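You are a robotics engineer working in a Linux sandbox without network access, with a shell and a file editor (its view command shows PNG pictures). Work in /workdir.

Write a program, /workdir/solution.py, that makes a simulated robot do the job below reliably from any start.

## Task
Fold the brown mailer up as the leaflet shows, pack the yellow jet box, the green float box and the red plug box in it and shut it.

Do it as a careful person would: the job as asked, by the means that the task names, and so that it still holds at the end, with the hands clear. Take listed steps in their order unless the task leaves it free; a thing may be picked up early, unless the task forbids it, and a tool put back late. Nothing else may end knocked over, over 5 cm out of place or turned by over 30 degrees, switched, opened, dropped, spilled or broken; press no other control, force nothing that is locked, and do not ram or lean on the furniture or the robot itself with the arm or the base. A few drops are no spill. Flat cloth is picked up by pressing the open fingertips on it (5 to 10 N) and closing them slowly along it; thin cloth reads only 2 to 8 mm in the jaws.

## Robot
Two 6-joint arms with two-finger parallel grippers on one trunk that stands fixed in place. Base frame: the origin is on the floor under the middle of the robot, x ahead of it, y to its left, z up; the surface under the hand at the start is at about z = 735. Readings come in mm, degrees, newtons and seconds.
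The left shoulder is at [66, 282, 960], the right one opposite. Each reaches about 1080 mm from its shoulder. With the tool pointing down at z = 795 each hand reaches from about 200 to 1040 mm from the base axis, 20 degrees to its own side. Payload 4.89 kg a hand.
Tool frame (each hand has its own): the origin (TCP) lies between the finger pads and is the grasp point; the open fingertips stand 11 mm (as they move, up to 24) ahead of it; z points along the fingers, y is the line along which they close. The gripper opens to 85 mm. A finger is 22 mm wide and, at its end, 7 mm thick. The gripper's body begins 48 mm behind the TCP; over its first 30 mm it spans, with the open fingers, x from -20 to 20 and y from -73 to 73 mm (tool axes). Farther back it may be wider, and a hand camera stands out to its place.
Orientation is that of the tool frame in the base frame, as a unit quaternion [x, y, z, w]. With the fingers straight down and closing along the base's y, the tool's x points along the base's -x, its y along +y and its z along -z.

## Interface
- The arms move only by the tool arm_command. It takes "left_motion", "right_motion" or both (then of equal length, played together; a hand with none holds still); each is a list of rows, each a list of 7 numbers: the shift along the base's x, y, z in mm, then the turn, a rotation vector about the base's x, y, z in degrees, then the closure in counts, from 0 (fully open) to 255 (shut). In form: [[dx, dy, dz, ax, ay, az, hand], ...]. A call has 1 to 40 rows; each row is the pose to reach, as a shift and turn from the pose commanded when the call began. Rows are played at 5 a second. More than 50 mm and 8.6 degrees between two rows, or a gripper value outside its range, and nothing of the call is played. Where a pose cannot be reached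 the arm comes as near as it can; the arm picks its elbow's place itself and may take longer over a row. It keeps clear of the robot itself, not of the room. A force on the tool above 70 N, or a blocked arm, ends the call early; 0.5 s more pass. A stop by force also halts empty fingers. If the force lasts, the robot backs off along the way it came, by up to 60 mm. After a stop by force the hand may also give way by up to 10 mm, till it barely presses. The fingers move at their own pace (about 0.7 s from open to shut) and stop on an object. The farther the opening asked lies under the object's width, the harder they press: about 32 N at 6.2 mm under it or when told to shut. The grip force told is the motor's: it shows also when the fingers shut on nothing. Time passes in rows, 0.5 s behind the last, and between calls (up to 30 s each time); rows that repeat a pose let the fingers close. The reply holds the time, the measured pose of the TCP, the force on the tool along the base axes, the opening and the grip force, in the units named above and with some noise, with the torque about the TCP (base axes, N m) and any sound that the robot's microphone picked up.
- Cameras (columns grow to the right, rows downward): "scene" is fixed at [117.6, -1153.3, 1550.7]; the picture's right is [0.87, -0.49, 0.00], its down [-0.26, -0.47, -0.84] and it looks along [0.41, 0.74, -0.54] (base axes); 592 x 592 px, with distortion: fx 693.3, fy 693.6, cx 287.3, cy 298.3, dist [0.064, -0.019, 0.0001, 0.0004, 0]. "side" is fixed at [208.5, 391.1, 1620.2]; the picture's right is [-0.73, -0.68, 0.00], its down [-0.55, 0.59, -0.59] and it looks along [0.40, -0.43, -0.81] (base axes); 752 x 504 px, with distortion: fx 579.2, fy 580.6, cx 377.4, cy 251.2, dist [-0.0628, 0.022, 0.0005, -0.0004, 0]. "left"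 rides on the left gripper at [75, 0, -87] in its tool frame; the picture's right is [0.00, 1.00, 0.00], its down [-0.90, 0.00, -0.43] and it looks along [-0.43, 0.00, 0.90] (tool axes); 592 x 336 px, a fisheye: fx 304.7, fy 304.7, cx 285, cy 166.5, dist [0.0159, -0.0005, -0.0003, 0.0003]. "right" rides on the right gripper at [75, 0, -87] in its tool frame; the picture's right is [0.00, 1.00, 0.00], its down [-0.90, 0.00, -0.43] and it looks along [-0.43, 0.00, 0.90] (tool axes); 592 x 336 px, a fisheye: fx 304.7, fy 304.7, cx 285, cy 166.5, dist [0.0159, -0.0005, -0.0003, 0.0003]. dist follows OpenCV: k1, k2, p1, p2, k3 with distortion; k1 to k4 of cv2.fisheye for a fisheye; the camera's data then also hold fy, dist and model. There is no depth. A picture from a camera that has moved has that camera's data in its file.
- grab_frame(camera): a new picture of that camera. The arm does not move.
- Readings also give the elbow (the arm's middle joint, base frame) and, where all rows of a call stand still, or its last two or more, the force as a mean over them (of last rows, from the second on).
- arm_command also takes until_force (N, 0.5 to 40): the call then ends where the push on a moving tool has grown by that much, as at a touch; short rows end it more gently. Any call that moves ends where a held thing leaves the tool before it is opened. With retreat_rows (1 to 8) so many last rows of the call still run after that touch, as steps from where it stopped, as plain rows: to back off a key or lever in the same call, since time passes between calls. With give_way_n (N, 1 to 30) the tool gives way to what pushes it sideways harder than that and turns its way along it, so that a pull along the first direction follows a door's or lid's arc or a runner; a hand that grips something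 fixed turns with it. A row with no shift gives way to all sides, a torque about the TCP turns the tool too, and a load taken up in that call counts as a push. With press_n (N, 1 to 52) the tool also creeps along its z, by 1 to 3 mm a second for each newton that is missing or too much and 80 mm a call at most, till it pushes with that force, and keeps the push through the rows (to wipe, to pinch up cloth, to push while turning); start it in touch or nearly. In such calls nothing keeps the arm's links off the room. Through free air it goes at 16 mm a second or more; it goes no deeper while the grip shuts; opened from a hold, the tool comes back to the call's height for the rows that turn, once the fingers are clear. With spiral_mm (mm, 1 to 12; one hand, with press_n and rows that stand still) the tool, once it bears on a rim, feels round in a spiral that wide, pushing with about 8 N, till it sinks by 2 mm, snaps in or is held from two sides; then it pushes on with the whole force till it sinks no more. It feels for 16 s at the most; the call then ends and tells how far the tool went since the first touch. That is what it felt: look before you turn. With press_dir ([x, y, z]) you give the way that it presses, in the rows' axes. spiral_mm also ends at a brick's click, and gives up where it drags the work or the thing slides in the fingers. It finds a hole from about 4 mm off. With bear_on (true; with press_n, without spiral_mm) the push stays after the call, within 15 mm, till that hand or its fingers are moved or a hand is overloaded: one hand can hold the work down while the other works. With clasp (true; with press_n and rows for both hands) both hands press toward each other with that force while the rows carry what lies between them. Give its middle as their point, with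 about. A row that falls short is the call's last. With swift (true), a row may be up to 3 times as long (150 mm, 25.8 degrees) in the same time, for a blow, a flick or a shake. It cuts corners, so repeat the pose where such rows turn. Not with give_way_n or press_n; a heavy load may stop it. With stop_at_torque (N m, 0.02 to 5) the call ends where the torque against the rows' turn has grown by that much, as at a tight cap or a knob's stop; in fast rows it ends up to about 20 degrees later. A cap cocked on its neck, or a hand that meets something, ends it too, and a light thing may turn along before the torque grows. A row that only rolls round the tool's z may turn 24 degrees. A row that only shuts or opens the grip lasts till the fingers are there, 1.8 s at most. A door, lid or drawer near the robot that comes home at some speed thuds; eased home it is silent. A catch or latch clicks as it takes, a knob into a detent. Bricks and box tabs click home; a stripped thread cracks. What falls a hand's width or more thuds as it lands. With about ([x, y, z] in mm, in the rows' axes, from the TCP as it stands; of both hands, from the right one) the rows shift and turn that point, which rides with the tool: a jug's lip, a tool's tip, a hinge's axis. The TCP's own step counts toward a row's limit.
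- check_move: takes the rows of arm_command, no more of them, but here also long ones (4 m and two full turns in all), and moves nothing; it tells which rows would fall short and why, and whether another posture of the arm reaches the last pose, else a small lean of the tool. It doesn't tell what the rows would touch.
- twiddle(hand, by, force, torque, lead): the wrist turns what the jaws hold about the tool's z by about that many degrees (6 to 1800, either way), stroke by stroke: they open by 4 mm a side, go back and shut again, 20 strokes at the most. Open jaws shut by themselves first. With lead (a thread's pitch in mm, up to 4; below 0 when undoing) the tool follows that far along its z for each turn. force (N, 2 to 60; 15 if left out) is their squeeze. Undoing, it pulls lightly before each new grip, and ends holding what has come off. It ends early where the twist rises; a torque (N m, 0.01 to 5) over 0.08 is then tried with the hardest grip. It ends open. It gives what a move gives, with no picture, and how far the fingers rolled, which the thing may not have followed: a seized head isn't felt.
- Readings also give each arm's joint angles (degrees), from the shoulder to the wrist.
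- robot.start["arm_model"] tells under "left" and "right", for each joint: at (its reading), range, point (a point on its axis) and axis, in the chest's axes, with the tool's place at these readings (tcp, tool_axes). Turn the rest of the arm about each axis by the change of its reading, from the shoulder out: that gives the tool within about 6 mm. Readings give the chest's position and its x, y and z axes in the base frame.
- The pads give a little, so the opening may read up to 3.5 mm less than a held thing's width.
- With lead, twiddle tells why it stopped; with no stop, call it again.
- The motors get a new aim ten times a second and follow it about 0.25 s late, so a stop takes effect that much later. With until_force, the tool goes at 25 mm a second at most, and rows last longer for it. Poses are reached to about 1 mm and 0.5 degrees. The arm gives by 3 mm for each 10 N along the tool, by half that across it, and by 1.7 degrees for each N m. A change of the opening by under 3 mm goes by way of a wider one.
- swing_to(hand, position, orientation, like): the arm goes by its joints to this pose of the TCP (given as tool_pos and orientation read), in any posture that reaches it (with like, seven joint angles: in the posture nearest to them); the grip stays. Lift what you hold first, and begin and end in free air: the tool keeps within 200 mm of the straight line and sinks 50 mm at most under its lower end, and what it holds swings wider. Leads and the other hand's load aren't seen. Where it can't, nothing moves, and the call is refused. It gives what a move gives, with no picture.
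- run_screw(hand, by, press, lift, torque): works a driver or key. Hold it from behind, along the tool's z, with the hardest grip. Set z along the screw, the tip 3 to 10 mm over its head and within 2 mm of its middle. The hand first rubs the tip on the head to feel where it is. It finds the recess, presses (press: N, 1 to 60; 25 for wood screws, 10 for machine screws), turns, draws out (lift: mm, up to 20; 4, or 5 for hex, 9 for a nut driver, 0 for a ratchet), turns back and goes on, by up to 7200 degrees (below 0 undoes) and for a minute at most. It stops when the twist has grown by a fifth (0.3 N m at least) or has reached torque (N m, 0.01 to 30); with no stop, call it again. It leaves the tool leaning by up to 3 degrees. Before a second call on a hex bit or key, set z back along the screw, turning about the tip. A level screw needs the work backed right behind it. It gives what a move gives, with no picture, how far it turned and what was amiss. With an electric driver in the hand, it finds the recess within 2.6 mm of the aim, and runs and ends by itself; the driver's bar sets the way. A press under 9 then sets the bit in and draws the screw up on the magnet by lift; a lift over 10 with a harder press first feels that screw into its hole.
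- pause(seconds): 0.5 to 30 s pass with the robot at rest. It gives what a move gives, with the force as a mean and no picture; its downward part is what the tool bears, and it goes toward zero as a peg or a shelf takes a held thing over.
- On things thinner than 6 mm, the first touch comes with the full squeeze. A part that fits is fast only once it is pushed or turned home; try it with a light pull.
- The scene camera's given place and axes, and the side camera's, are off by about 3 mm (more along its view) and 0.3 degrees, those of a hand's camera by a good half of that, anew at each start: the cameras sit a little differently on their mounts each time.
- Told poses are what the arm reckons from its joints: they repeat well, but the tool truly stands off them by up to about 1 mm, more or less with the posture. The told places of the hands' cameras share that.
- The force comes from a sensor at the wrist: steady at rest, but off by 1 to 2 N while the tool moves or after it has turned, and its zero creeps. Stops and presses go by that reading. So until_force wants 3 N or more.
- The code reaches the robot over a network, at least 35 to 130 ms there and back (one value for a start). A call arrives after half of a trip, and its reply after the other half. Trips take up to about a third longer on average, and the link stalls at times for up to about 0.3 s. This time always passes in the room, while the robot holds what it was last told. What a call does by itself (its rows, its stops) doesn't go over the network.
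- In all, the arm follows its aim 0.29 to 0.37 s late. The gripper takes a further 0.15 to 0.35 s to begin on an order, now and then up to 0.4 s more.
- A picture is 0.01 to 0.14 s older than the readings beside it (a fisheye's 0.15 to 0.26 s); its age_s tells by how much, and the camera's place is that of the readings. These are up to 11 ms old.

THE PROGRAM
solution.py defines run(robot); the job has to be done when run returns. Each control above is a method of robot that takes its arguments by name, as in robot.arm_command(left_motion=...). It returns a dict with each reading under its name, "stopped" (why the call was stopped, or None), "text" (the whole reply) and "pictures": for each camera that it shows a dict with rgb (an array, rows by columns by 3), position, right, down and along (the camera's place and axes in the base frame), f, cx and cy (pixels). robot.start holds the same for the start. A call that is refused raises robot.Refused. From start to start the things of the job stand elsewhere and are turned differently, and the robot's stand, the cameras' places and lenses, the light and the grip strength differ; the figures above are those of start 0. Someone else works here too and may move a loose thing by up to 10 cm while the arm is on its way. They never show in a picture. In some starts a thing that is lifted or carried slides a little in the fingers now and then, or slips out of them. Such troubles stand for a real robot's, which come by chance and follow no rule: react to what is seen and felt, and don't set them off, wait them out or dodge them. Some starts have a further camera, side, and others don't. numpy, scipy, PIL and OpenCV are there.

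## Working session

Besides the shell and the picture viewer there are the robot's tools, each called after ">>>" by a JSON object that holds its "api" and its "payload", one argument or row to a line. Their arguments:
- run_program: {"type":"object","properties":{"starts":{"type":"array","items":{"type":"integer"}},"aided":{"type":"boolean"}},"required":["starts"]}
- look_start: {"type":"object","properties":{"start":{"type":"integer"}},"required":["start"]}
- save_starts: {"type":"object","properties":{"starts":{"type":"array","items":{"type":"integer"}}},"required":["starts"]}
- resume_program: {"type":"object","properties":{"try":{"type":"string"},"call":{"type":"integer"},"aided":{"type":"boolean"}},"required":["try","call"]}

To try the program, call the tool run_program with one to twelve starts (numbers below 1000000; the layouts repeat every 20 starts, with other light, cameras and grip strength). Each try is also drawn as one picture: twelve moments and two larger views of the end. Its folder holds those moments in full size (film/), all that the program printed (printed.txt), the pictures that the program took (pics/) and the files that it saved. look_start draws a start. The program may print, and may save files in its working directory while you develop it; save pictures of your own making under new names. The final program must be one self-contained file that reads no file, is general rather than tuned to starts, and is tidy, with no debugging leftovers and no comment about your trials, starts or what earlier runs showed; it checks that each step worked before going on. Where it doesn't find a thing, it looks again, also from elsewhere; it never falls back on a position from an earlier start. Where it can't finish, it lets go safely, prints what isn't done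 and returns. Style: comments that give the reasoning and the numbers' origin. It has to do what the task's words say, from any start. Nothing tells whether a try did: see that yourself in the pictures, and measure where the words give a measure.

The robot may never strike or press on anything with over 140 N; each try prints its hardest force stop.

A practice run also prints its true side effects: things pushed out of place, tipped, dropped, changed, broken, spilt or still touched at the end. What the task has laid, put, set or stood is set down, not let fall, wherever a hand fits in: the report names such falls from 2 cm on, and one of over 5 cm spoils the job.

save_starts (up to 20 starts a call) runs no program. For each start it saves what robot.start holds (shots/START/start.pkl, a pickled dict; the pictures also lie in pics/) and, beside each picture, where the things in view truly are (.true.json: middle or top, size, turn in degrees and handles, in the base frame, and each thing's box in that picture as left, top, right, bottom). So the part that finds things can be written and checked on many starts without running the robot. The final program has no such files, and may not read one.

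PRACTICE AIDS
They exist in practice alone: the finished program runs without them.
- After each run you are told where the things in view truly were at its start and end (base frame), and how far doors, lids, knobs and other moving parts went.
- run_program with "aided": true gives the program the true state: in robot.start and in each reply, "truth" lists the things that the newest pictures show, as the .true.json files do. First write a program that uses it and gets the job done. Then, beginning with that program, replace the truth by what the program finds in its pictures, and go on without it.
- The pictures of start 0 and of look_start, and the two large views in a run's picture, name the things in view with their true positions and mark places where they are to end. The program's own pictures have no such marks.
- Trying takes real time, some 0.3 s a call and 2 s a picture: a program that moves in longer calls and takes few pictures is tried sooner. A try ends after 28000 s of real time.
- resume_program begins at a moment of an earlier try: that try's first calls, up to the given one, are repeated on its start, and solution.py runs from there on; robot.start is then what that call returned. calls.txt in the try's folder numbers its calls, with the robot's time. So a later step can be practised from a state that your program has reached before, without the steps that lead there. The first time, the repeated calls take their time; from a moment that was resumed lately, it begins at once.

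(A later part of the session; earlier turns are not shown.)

View /workdir/v/a.png

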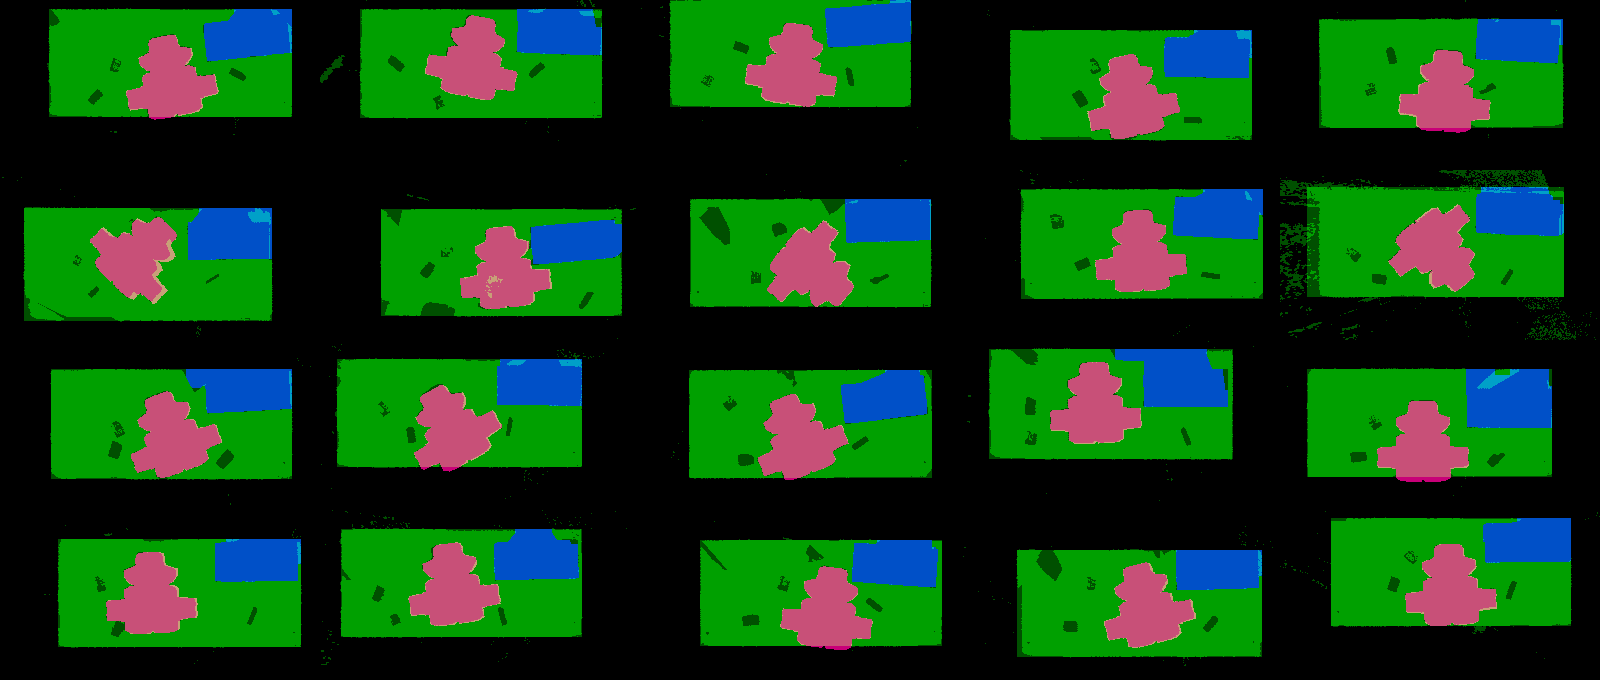

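```bash
cd /workdir; ls; ls dev src runs 2>/dev/null | head -80; cat src/1_core.py
```

```text
cam.py
dev
dry.py
kin.py
last.sh
mont.py
pics
runs
shots
solution.py
src
start0
t1.py
tr.py
v
vt1.py
dev:
e1.py
e10.py
e2.py
e3.py
e4.py
e5.py
e6.py
e7.py
e8.py
e9.py
geo.py
lib0.py
lib1.py
steps.py
steps_v1.py

runs:
002_start0
003_start14
004_start0
005_start0
006_start0
006_start4
007_start4
008_start4
009_start14
010_start14
011_start14
012_start14
013_start14
014_start14
015_start14
016_start14
017_start14
018_start14
019_start14
020_start14
021_start14
022_start14
023_start14
024_start14
025_start14
026_start14
027_start14
028_start14

src:
1_core.py
2_vision.py
"""Fold the brown mailer, pack the three small boxes in it and shut it.

The order is the leaflet's: back and front wall up, the four ears in, the side walls
up and rolled over till their tabs click, then (once packed) wings, tuck and lid.
One hand always holds the card while the other folds, because the blank weighs far
less than its creases push back. A hinged model of the blank is fitted to the hand
cameras' pictures before each step, to aim it, and after it, to check it.

Units are mm, degrees and N. The mailer's own frame has its origin on the table under
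the middle of its base: u points to the lid, v to the left, w up.
"""
from collections import namedtuple

import cv2
import numpy as np
from scipy import ndimage
from scipy.spatial.transform import Rotation

LEFT, RIGHT = HANDS = 'left', 'right'
SIGN = {LEFT: 1, RIGHT: -1}
OTHER = {LEFT: RIGHT, RIGHT: LEFT}
U, V, W = np.eye(3)
TABLE_Z = 735.0     # from the robot's description
OPEN = 85.0


class Setback(Exception):
    """A step did not work out; the message says what was seen or felt."""


# ---------------------------------------------------------------- geometry

def sin(degrees):
    return np.sin(np.radians(degrees))


def cos(degrees):
    return np.cos(np.radians(degrees))


def wrap(degrees, period=360):
    return (degrees + period / 2) % period - period / 2


def turn(axis, degrees):
    return Rotation.from_rotvec(np.asarray(axis, float) * degrees, degrees=True).as_matrix()


def turn_between(start, end):
    return Rotation.from_matrix(end @ start.T).as_rotvec(degrees=True)


def tool(side=0, fwd=0, yaw=0):
    """Tool axes: fingers down and closing along v, turned by yaw, the wrist then leaning
    to the left by side and toward the robot by fwd."""
    return turn(V, -fwd) @ turn(U, -side) @ turn(W, yaw) @ np.diag([-1.0, 1.0, -1.0])


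def tip_ahead(gap):
    """How far the fingertips stand ahead of the TCP: they swing on 57.5 mm links, from
    11 mm when open to 24 mm when shut."""
    return np.sqrt(57.5 ** 2 - (gap / 2 - 5.6) ** 2) - 33.2


def tip_reach(axes, direction):
    """How far the corner of the shut fingertips (22 x 14 mm) stands out in a direction."""
    return 11 * abs(direction @ axes[:, 0]) + 7 * abs(direction @ axes[:, 1])


# The blank, measured in rectified hand-camera pictures. It hinges about its mid-plane.
CARD = 3.0
HALF = CARD / 2
BASE_U, BASE_V, WALL, LID, TUCK = 54.0, 88.2, 65.0, 104.5, 58.8
EAR_V, WING_V, RIDGE_V = 85.2, 77.3, 156.6      # creases of ears and wings, middle of a wall top
RIM = 68.0                                      # height of the folded walls
Panel = namedtuple('Panel', 'parent hinge axis outline')


def blank_panels():
    """The flat blank's panels, parents first; a positive angle folds toward the shut box."""
    def both_sides(points):
        return points + [(u, -v) for u, v in reversed(points)]

    panels = {
        'base': Panel(None, None, None, both_sides([(-54, 88.2), (54, 88.2)])),
        'front': Panel('base', (-54, 0), V, both_sides(
            [(-54, 85.2), (-119.2, 85.2), (-119.2, 10.5), (-110, 5)])),
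        'back': Panel('base', (54, 0), -V, both_sides([(54, 85.2), (119, 85.2)])),
        'lid': Panel('back', (119, 0), -V, both_sides([(119, 77.3), (223.5, 77.3)])),
        'tuck': Panel('lid', (223.5, 0), -V, both_sides(
            [(223.5, 72.5), (258, 72.5), (275, 65), (282.3, 48)]))}
    ear = [(57.3, 85.2), (117, 85.2), (115.5, 110), (101.4, 134.7), (61, 134.7), (57.3, 131)]
    wing = [(122, 77.3), (217, 77.3), (197.5, 133), (166, 133), (150, 122), (136, 110),
            (129, 99.5), (124, 89)]
    for side, s in SIGN.items():
        for name, parent, outline in (
                ('front ear', 'front', [(-u, v) for u, v in ear]),
                ('back ear', 'back', ear),
                ('wing', 'lid', wing),
                ('outer', 'base', [(-55.3, 88.2), (55.3, 88.2), (55.3, 153.2), (-55.3, 153.2)]),
                ('top', f'{side} outer', [(-51, 153.2), (51, 153.2), (51, 160), (-51, 160)]),
                ('inner', f'{side} top', [(-51, 160), (51, 160), (48, 223), (38.5, 223), (38.5, 226),
                                          (18.5, 226), (18.5, 223), (-18.5, 223), (-18.5, 226),
                                          (-38.5, 226), (-38.5, 223), (-48, 223)])):
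            panels[f'{side} {name}'] = Panel(parent, (0, s * outline[0][1]), s * U,
                                             [(u, s * v) for u, v in outline])
    return panels


def along_outline(outline, step):
    """Points about `step` apart round a polygon, and the direction of the edge at each."""
    corners = np.c_[outline, np.zeros(len(outline))]
    points, directions = [], []
    for a, b in zip(corners, np.roll(corners, -1, axis=0)):
        length = np.linalg.norm(b - a)
        count = int(np.ceil(length / step))
        points += list(np.linspace(a, b, count, endpoint=False))
        directions += [(b - a) / length] * count
    return np.array(points), np.array(directions)


PANELS = blank_panels()
EDGES = {name: along_outline(panel.outline, 6) for name, panel in PANELS.items()}
EDGE_PANEL = np.concatenate([[name] * len(points) for name, (points, _) in EDGES.items()])


def to_base(state, points):
    """Mailer frame to base frame. A state holds x, y, yaw and each crease's angle."""
    return np.asarray(points, float) @ turn(W, state['yaw']).T + [state['x'], state['y'], TABLE_Z]


def card_edges(state):
    """For every edge point of the folded model, in the base frame: where it is on the outer
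    face, where on the inner face, and the edge's direction."""
    placed, rows = {}, []
    for name, panel in PANELS.items():
        if panel.parent is None:
            axes, origin = turn(W, state['yaw']), to_base(state, [0, 0, 0])
        else:
            axes, origin = placed[panel.parent]
            fold, hinge = turn(panel.axis, state.get(name, 0)), np.array([*panel.hinge, HALF])
            axes, origin = axes @ fold, origin + axes @ (hinge - fold @ hinge)
        placed[name] = axes, origin
        points, directions = EDGES[name]
        outer = points @ axes.T + origin
        rows.append([outer, outer + CARD * axes[:, 2], directions @ axes.T])
    return np.concatenate(rows, axis=1)


# ---------------------------------------------------------------- motion

# A TCP pose with the fingers' opening; pace, if given, caps the mm per row on the way to it.
Pose = namedtuple('Pose', 'place axes gap pace', defaults=[None])


class Arms:
    """Plays paths of absolute poses and keeps track of the pose last commanded."""

    def __init__(self, robot):
        self.robot = robot
        self.reply = robot.start
        self.aim = {hand: self.measured(hand) for hand in HANDS}
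        self.clicks = 0

    def measured(self, hand):
        return Pose(np.array(self.reply[f'{hand}_tool_pos'], float),
                    Rotation.from_quat(self.reply[f'{hand}_orientation']).as_matrix(),
                    min(self.reply[f'{hand}_opening'], OPEN))

    def held_back(self, hand):
        """How far the tool stands off its aim. The arm gives about 0.4 mm per N, and unlike
        the force sensor this has no zero that drifts."""
        return self.measured(hand).place - self.aim[hand].place

    def _rows(self, paths, pace, swing):
        """Cuts the paths into rows, so that both hands pass their n-th poses together."""
        rows = {hand: [self.aim[hand]] for hand in paths}
        for index in range(max(map(len, paths.values()))):
            legs = {hand: (rows[hand][-1], path[min(index, len(path) - 1)])
                    for hand, path in paths.items()}
            count = max(max(np.linalg.norm(b.place - a.place) / (b.pace or pace),
                            np.linalg.norm(turn_between(a.axes, b.axes)) / swing, 1)
                        for a, b in legs.values())
            for hand, (a, b) in legs.items():
                spin = turn_between(a.axes, b.axes)
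                rows[hand] += [Pose(a.place + part * (b.place - a.place), turn(spin, part) @ a.axes, b.gap)
                               for part in np.linspace(0, 1, int(np.ceil(count)) + 1)[1:]]
        return {hand: hand_rows[1:] for hand, hand_rows in rows.items()}

    def _send(self, rows, options):
        motions = {f'{hand}_motion': [np.r_[row.place - self.aim[hand].place,
                                            turn_between(self.aim[hand].axes, row.axes),
                                            255 * (1 - np.clip(row.gap / OPEN, 0, 1))].tolist()
                                      for row in hand_rows] for hand, hand_rows in rows.items()}
        try:
            self.reply = self.robot.arm_command(**motions, **options)
        except self.robot.Refused as refusal:
            raise Setback(f'a move was refused ({refusal})') from refusal
        self.clicks += sum(line.count('click') for line in self.reply['text'].splitlines()
                           if line.startswith('heard'))
        self.aim.update({hand: hand_rows[-1] for hand, hand_rows in rows.items()})
        if self.reply['stopped']:       # any stop makes the measured poses the commanded ones
            self.aim = {hand: self.measured(hand)._replace(gap=self.aim[hand].gap) for hand in HANDS}
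        return self.reply['stopped']

    def move(self, paths, pace=40, swing=8, dwell=0, **options):
        """Runs {hand: pose or poses} at no more than pace mm and swing degrees a row, then stays
        for dwell rows. With until_force it returns whether it touched; else a stop is a Setback."""
        rows = self._rows({hand: path if isinstance(path, list) else [path]
                           for hand, path in paths.items()}, pace, swing)
        rows = {hand: hand_rows + hand_rows[-1:] * dwell for hand, hand_rows in rows.items()}
        total, done, restarts = len(next(iter(rows.values()))), 0, 0
        while done < total:
            before = dict(self.aim)
            stop = self._send({hand: r[done:done + 40] for hand, r in rows.items()}, options)
            if not stop:
                done += 40
            elif 'left the tool' in stop and restarts < 8:
                # Card that gives way between the fingers is reported so too. Go on from the nearest
                # row and restore the holding hand's press; a real loss shows in the opening.
                restarts += 1
                rows = {hand: rows.get(hand, [before[hand]] * total) for hand in HANDS}
                done += int(np.argmin(np.sum(
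                    [[np.linalg.norm(row.place - self.aim[hand].place)
                      + 200 * np.linalg.norm(row.axes - self.aim[hand].axes)
                      for row in rows[hand][done:done + 40]] for hand in HANDS], axis=0)))
            elif 'until_force' in options:
                return True
            else:
                raise Setback(stop)
        return False

    def pinch(self, hand):
        """Shuts the fingers where they are and returns what they then measure."""
        self.move({hand: self.aim[hand]._replace(gap=0)})
        return self.measured(hand).gap
```

```bash
cd /workdir; cat src/2_vision.py
```

```text
# ---------------------------------------------------------------- vision

ITEMS = {'red plug box': (85, 22, 22), 'yellow jet box': (70, 45, 17), 'green float box': (60, 50, 24)}
# log(red / blue) over the table's own is about 0.5 on card and 0.1 on grey or white.
CARD_WARMTH = 0.28
# A plan of everything the arms can reach, in cells of 5 mm: rows run along x, columns along y.
CELL = 5.0
PLAN = np.stack(np.meshgrid(np.arange(150, 1200, CELL), np.arange(-900, 900, CELL), [TABLE_Z],
                            indexing='ij'), axis=-1)[:, :, 0]


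def sample(image, pixels):
    """Bilinear values of an image at (column, row) pixels of any shape; 0 outside."""
    return ndimage.map_coordinates(image.astype(np.float32), [pixels[..., 1], pixels[..., 0]], order=1)


def plan_cells(points):
    """(column, row) in the plan of base-frame points."""
    return ((np.asarray(points)[..., :2] - PLAN[0, 0, :2]) / CELL)[..., ::-1]


def largest_part(mask):
    labels, count = ndimage.label(mask)
    return labels == 1 + np.argmax(np.bincount(labels.ravel())[1:]) if count else mask


class View:
    """One picture with its camera, and its pixels sorted by colour."""

    def __init__(self, camera, picture, table_colour=None):
        self.camera, self.picture = camera, picture
        self.rgb = cv2.GaussianBlur(np.asarray(picture['rgb'], np.float32), (0, 0), 0.7)
        log = np.log(self.rgb + 4)
        colour = np.dstack([log[..., 0] - log[..., 1], log[..., 2] - log[..., 1], log.max(axis=2)])
        # Each camera has its own cast and gain, so colours count from the green table's.
        self.table_colour = self._table_colour(colour) if table_colour is None else table_colour
        red, blue, light = np.moveaxis(colour - self.table_colour, 2, 0)
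        self.warmth = red - blue
        lit = light > -1.1                      # darker than that are the black hands
        self.table = lit & (abs(red) < 0.1) & (abs(blue) < 0.1)
        self.card = lit & (self.warmth > CARD_WARMTH) & (red < 0.55) & (blue > -0.5)
        self.white = (light > 0.25) & (red > 0.1) & (self.warmth < CARD_WARMTH)
        self.backdrop = self.table | ((light > -0.4) & (self.warmth < CARD_WARMTH))
        self.item = {'red plug box': lit & (red > 0.65) & (blue > -0.35),
                     'yellow jet box': lit & (blue < -0.55) & (red > 0.2) & (red < 0.6),
                     'green float box': lit & (red < -0.16) & (blue < -0.08)}

    def _table_colour(self, colour):
        """The commonest colour among the greener half of what lies ahead of the robot."""
        pixels = self.project(PLAN[(abs(PLAN[..., 0] - 680) < 200) & (abs(PLAN[..., 1]) < 500)])
        seen = np.stack([sample(colour[..., k], pixels) for k in range(3)], axis=1)
        seen = seen[seen[:, 2] > 4.2]
        seen = seen[seen[:, 1] < np.median(seen[:, 1]) + 0.12]      # not the bluish floor
        seen = seen[seen[:, 0] <= np.percentile(seen[:, 0], 5) + 0.1]
        return np.median(seen, axis=0)

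    def project(self, points, state=None):
        """Pixels of base-frame points. A state may hold this camera's error on its mount."""
        picture = self.picture
        mount = np.array([(state or {}).get((self.camera, k), 0.0) for k in range(6)])
        axes = np.array([picture['right'], picture['down'], picture['along']])
        local = ((points - np.array(picture['position'])) @ axes.T - mount[:3]) @ turn(mount[3:], 1)
        across, ahead = local[..., :2], local[..., 2:]
        radius = np.maximum(np.linalg.norm(across, axis=-1, keepdims=True), 1e-9)
        k = picture.get('dist', [0] * 5)
        if picture.get('model') == 'fisheye':
            r = np.arctan2(radius, ahead)
            bent = r * np.polyval([k[3], k[2], k[1], k[0], 1], r * r)
        else:   # the tangential terms stay under a fifth of a pixel
            r = radius / np.maximum(ahead, 1e-3)
            bent = r * np.polyval([k[4], k[1], k[0], 1], np.minimum(r * r, 1.5))
        return (across / radius * bent * [picture['f'], picture.get('fy', picture['f'])]
                + [picture['cx'], picture['cy']])

    def silhouette(self, outer, inner):
        """The model's mask, from the pixels of its edge points on either face."""
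        mask = np.zeros(self.card.shape, np.uint8)
        for pixels in (outer, (outer + inner) / 2, inner):
            for name in PANELS:
                cv2.fillPoly(mask, [np.round(pixels[EDGE_PANEL == name] * 8).astype(np.int32)], 1, shift=3)
        return cv2.morphologyEx(mask, cv2.MORPH_CLOSE, np.ones((3, 3), np.uint8))

    def match_outline(self, state, edges, reach):
        """Pairs the model's silhouette with the card's outline, up to `reach` pixels across it.
        Returns the faces and numbers of the paired edge points, their normals and pixels found."""
        outer, inner, ahead = self.project(np.array([edges[0], edges[1], edges[0] + edges[2]]), state)
        mask = self.silhouette(outer, inner)
        normal = (ahead - outer)[:, ::-1] * [1, -1]
        normal /= np.linalg.norm(normal, axis=1, keepdims=True) + 1e-9
        index, normal = np.tile(np.arange(len(outer)), 2), np.r_[normal, -normal]
        face = (np.sum((inner - outer)[index] * normal, axis=1) > 0).astype(int)
        start = np.array([outer, inner])[face, index]
        behind, *beyond = (sample(mask, start + k * normal) for k in (-4, 2, 5))
        keep = (behind > 0.9) & (sum(beyond) < 0.3)
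        face, index, normal, start = face[keep], index[keep], normal[keep], start[keep]

        steps = np.arange(-reach - 2, reach + 4)
        line = start[:, None] + steps[:, None] * normal[:, None]
        over = sample(self.warmth, line) - CARD_WARMTH
        here, after = over[:, 2:-3], over[:, 3:-2]
        crossing = ((here > 0) & (after <= 0) & (sample(self.card, line)[:, :-5] > 0.9)
                    & (sample(self.backdrop, line)[:, 5:] > 0.9))
        offsets = np.where(crossing, steps[2:-3] + here / np.maximum(here - after, 1e-6), np.inf)
        offset = np.take_along_axis(offsets, abs(offsets).argmin(axis=1)[:, None], axis=1)
        keep = np.isfinite(offset[:, 0])
        return face[keep], index[keep], normal[keep], start[keep] + offset[keep] * normal[keep]

    def mismatch(self, state):
        """Pixels where the model and the picture plainly differ, and the model's pixels of card."""
        mask = self.silhouette(*self.project(card_edges(state)[:2], state))
        inside, outside = (cv2.distanceTransform(m, cv2.DIST_L2, 3) for m in (mask, 1 - mask))
        wrong = (self.table & (inside > 2)) | (self.card & (outside > 2) & (outside < 60))
        return wrong.sum(), (self.card & (inside > 0)).sum()


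def misfit(views, state):
    """The share of the mailer's picture area that the model gets wrong."""
    wrong, right = np.sum([view.mismatch(state) for view in views], axis=0)
    return (wrong + 1) / (wrong + right + 1)


def fit_outline(views, state, doubt, reaches=(24, 24, 12, 12, 6, 3, 3)):
    """Gauss-Newton fit of the model's silhouette to the views. `doubt` names the free entries
    of the state, each with how far off it may well be."""
    state, keys = dict(state), list(doubt)
    prior = np.array([state.get(key, 0.0) for key in keys], float)
    values, stiffness = prior.copy(), np.array([doubt[key] for key in keys], float) ** -2
    for reach in reaches:
        state.update(zip(keys, values))
        nudged = [state] + [{**state, key: state[key] + 0.05} for key in keys]
        edges = [card_edges(each) for each in nudged]
        errors = []
        for view in views:
            face, index, normal, found = view.match_outline(state, edges[0], reach)
            errors.append([np.sum((view.project(points[face, index], each) - found) * normal, axis=1)
                           for each, points in zip(nudged, edges)])
        errors = np.concatenate(errors, axis=1)
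        slopes = (errors[1:] - errors[0]) / 0.05
        weighted = slopes * 0.5 / (1 + (errors[0] / (reach / 4)) ** 2) ** 2     # outliers fade
        values -= np.linalg.solve(weighted @ slopes.T + np.diag(stiffness),
                                  weighted @ errors[0] + stiffness * (values - prior))
    state.update(zip(keys, values))
    return state


def plan_votes(views, kind, height=0):
    """For each cell of the plan, how many views show `kind(view)` there at that height."""
    return sum(sample(kind(view), view.project(PLAN + height * W)) for view in views)


def footprint(state):
    """The cells of the plan that the mailer covers."""
    cells, mask = plan_cells(card_edges(state)[0]), np.zeros(PLAN.shape[:2], np.uint8)
    for name in PANELS:
        cv2.fillPoly(mask, [np.round(cells[EDGE_PANEL == name]).astype(np.int32)], 1)
    return mask > 0


def find_blank(views):
    """The flat blank's rough pose anywhere on the table: card inside its outline, none round it."""
    card, table = plan_votes(views, lambda v: v.card), plan_votes(views, lambda v: v.table)
    evidence = ((card - table) / np.maximum(card + table, 1)).astype(np.float32)
    half, found = 64, []        # cells: the blank reaches 286 mm from its origin
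    for yaw in range(-180, 180, 4):
        shape = footprint({'x': PLAN[half, 0, 0], 'y': PLAN[0, half, 1], 'yaw': yaw})
        shape = shape[:2 * half + 1, :2 * half + 1]
        score = cv2.filter2D(evidence, -1, 2.0 * shape - ndimage.binary_dilation(shape, iterations=5),
                             borderType=cv2.BORDER_CONSTANT)
        found.append((score.max(), *PLAN[np.unravel_index(score.argmax(), score.shape)][:2], yaw))
    return dict(zip(('x', 'y', 'yaw'), max(found)[1:]))


def find_table(views, state):
    """The table top's and the leaflet's cells in the plan. The leaflet stands where some view
    shows white paper and none shows the table."""
    bare = ndimage.binary_opening(plan_votes(views, lambda v: v.table) > 0.6, np.ones((3, 3)))
    blank = ndimage.binary_dilation(footprint(state), iterations=2)
    bare &= largest_part(bare | blank)
    rows, columns = (np.flatnonzero(bare.sum(axis=axis) > least) for axis, least in ((1, 40), (0, 12)))
    if not len(rows) or not len(columns):
        raise Setback('the table top was not seen')
    table = np.zeros_like(bare)
    table[rows[0]:rows[-1] + 1, columns[0]:columns[-1] + 1] = True
    paper = ndimage.binary_closing(plan_votes(views, lambda v: v.white) > 0.6, np.ones((15, 15)))
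    return table, largest_part(ndimage.binary_opening(table & paper & ~bare & ~blank, np.ones((9, 9))))


def spot_item(views, name, table):
    """Roughly where on the table a small box's colour is thickest, or None."""
    length, width, height = ITEMS[name]
    votes = ndimage.gaussian_filter(plan_votes(views, lambda v: v.item[name], 0.7 * height) * table, 4)
    return PLAN[np.unravel_index(votes.argmax(), votes.shape)][:2] if votes.max() > 0.15 else None


def fit_item(view, state, name, near, floor=0):
    """(x, y, yaw) of a small box within 110 mm of `near`, seen from above, or None. Its top is a
    rectangle of known size with an edge on all four sides, filled by its colour or by glare."""
    length, width, height = ITEMS[name]
    filled = np.maximum(view.item[name], 0.45 * view.white)

    def best_at(centre, yaw, span, step):
        along, across = (np.arange(-size / 2 - span, size / 2 + span, step) for size in (length, width))
        axes = turn(W, yaw)
        points = (along[:, None, None] * axes[:, 0] + across[None, :, None] * axes[:, 1]
                  + [*centre, TABLE_Z + floor + height])
        pixels = view.project(points, state).astype(np.float32)
        flat = np.log(cv2.remap(view.rgb, pixels, None, cv2.INTER_LINEAR,
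                                borderMode=cv2.BORDER_REPLICATE) + 10)
        cells = np.array([length, width]) / step
        score = fill = ndimage.uniform_filter(sample(filled, pixels), cells.astype(int))
        for axis in (0, 1):
            edge = np.minimum(np.linalg.norm(np.gradient(flat, axis=axis), axis=2) / step, 0.3)
            edge = ndimage.uniform_filter1d(edge, int(0.85 * cells[1 - axis]), axis=1 - axis)
            for way in (-0.5, 0.5):
                score = score * np.sqrt(abs(ndimage.shift(edge, np.eye(2)[axis] * way * cells[axis], order=1)))
        best = np.unravel_index(score.argmax(), score.shape)
        return score[best], fill[best], *points[best][:2], yaw

    _, _, x, y, yaw = max(best_at(near, yaw, 110, 2.0) for yaw in range(-90, 90, 5))
    score, fill, *pose = max(best_at((x, y), yaw + more, 5, 0.5) for more in range(-4, 5))
    return np.array(pose) if fill > 0.3 and score > 0.002 else None
```

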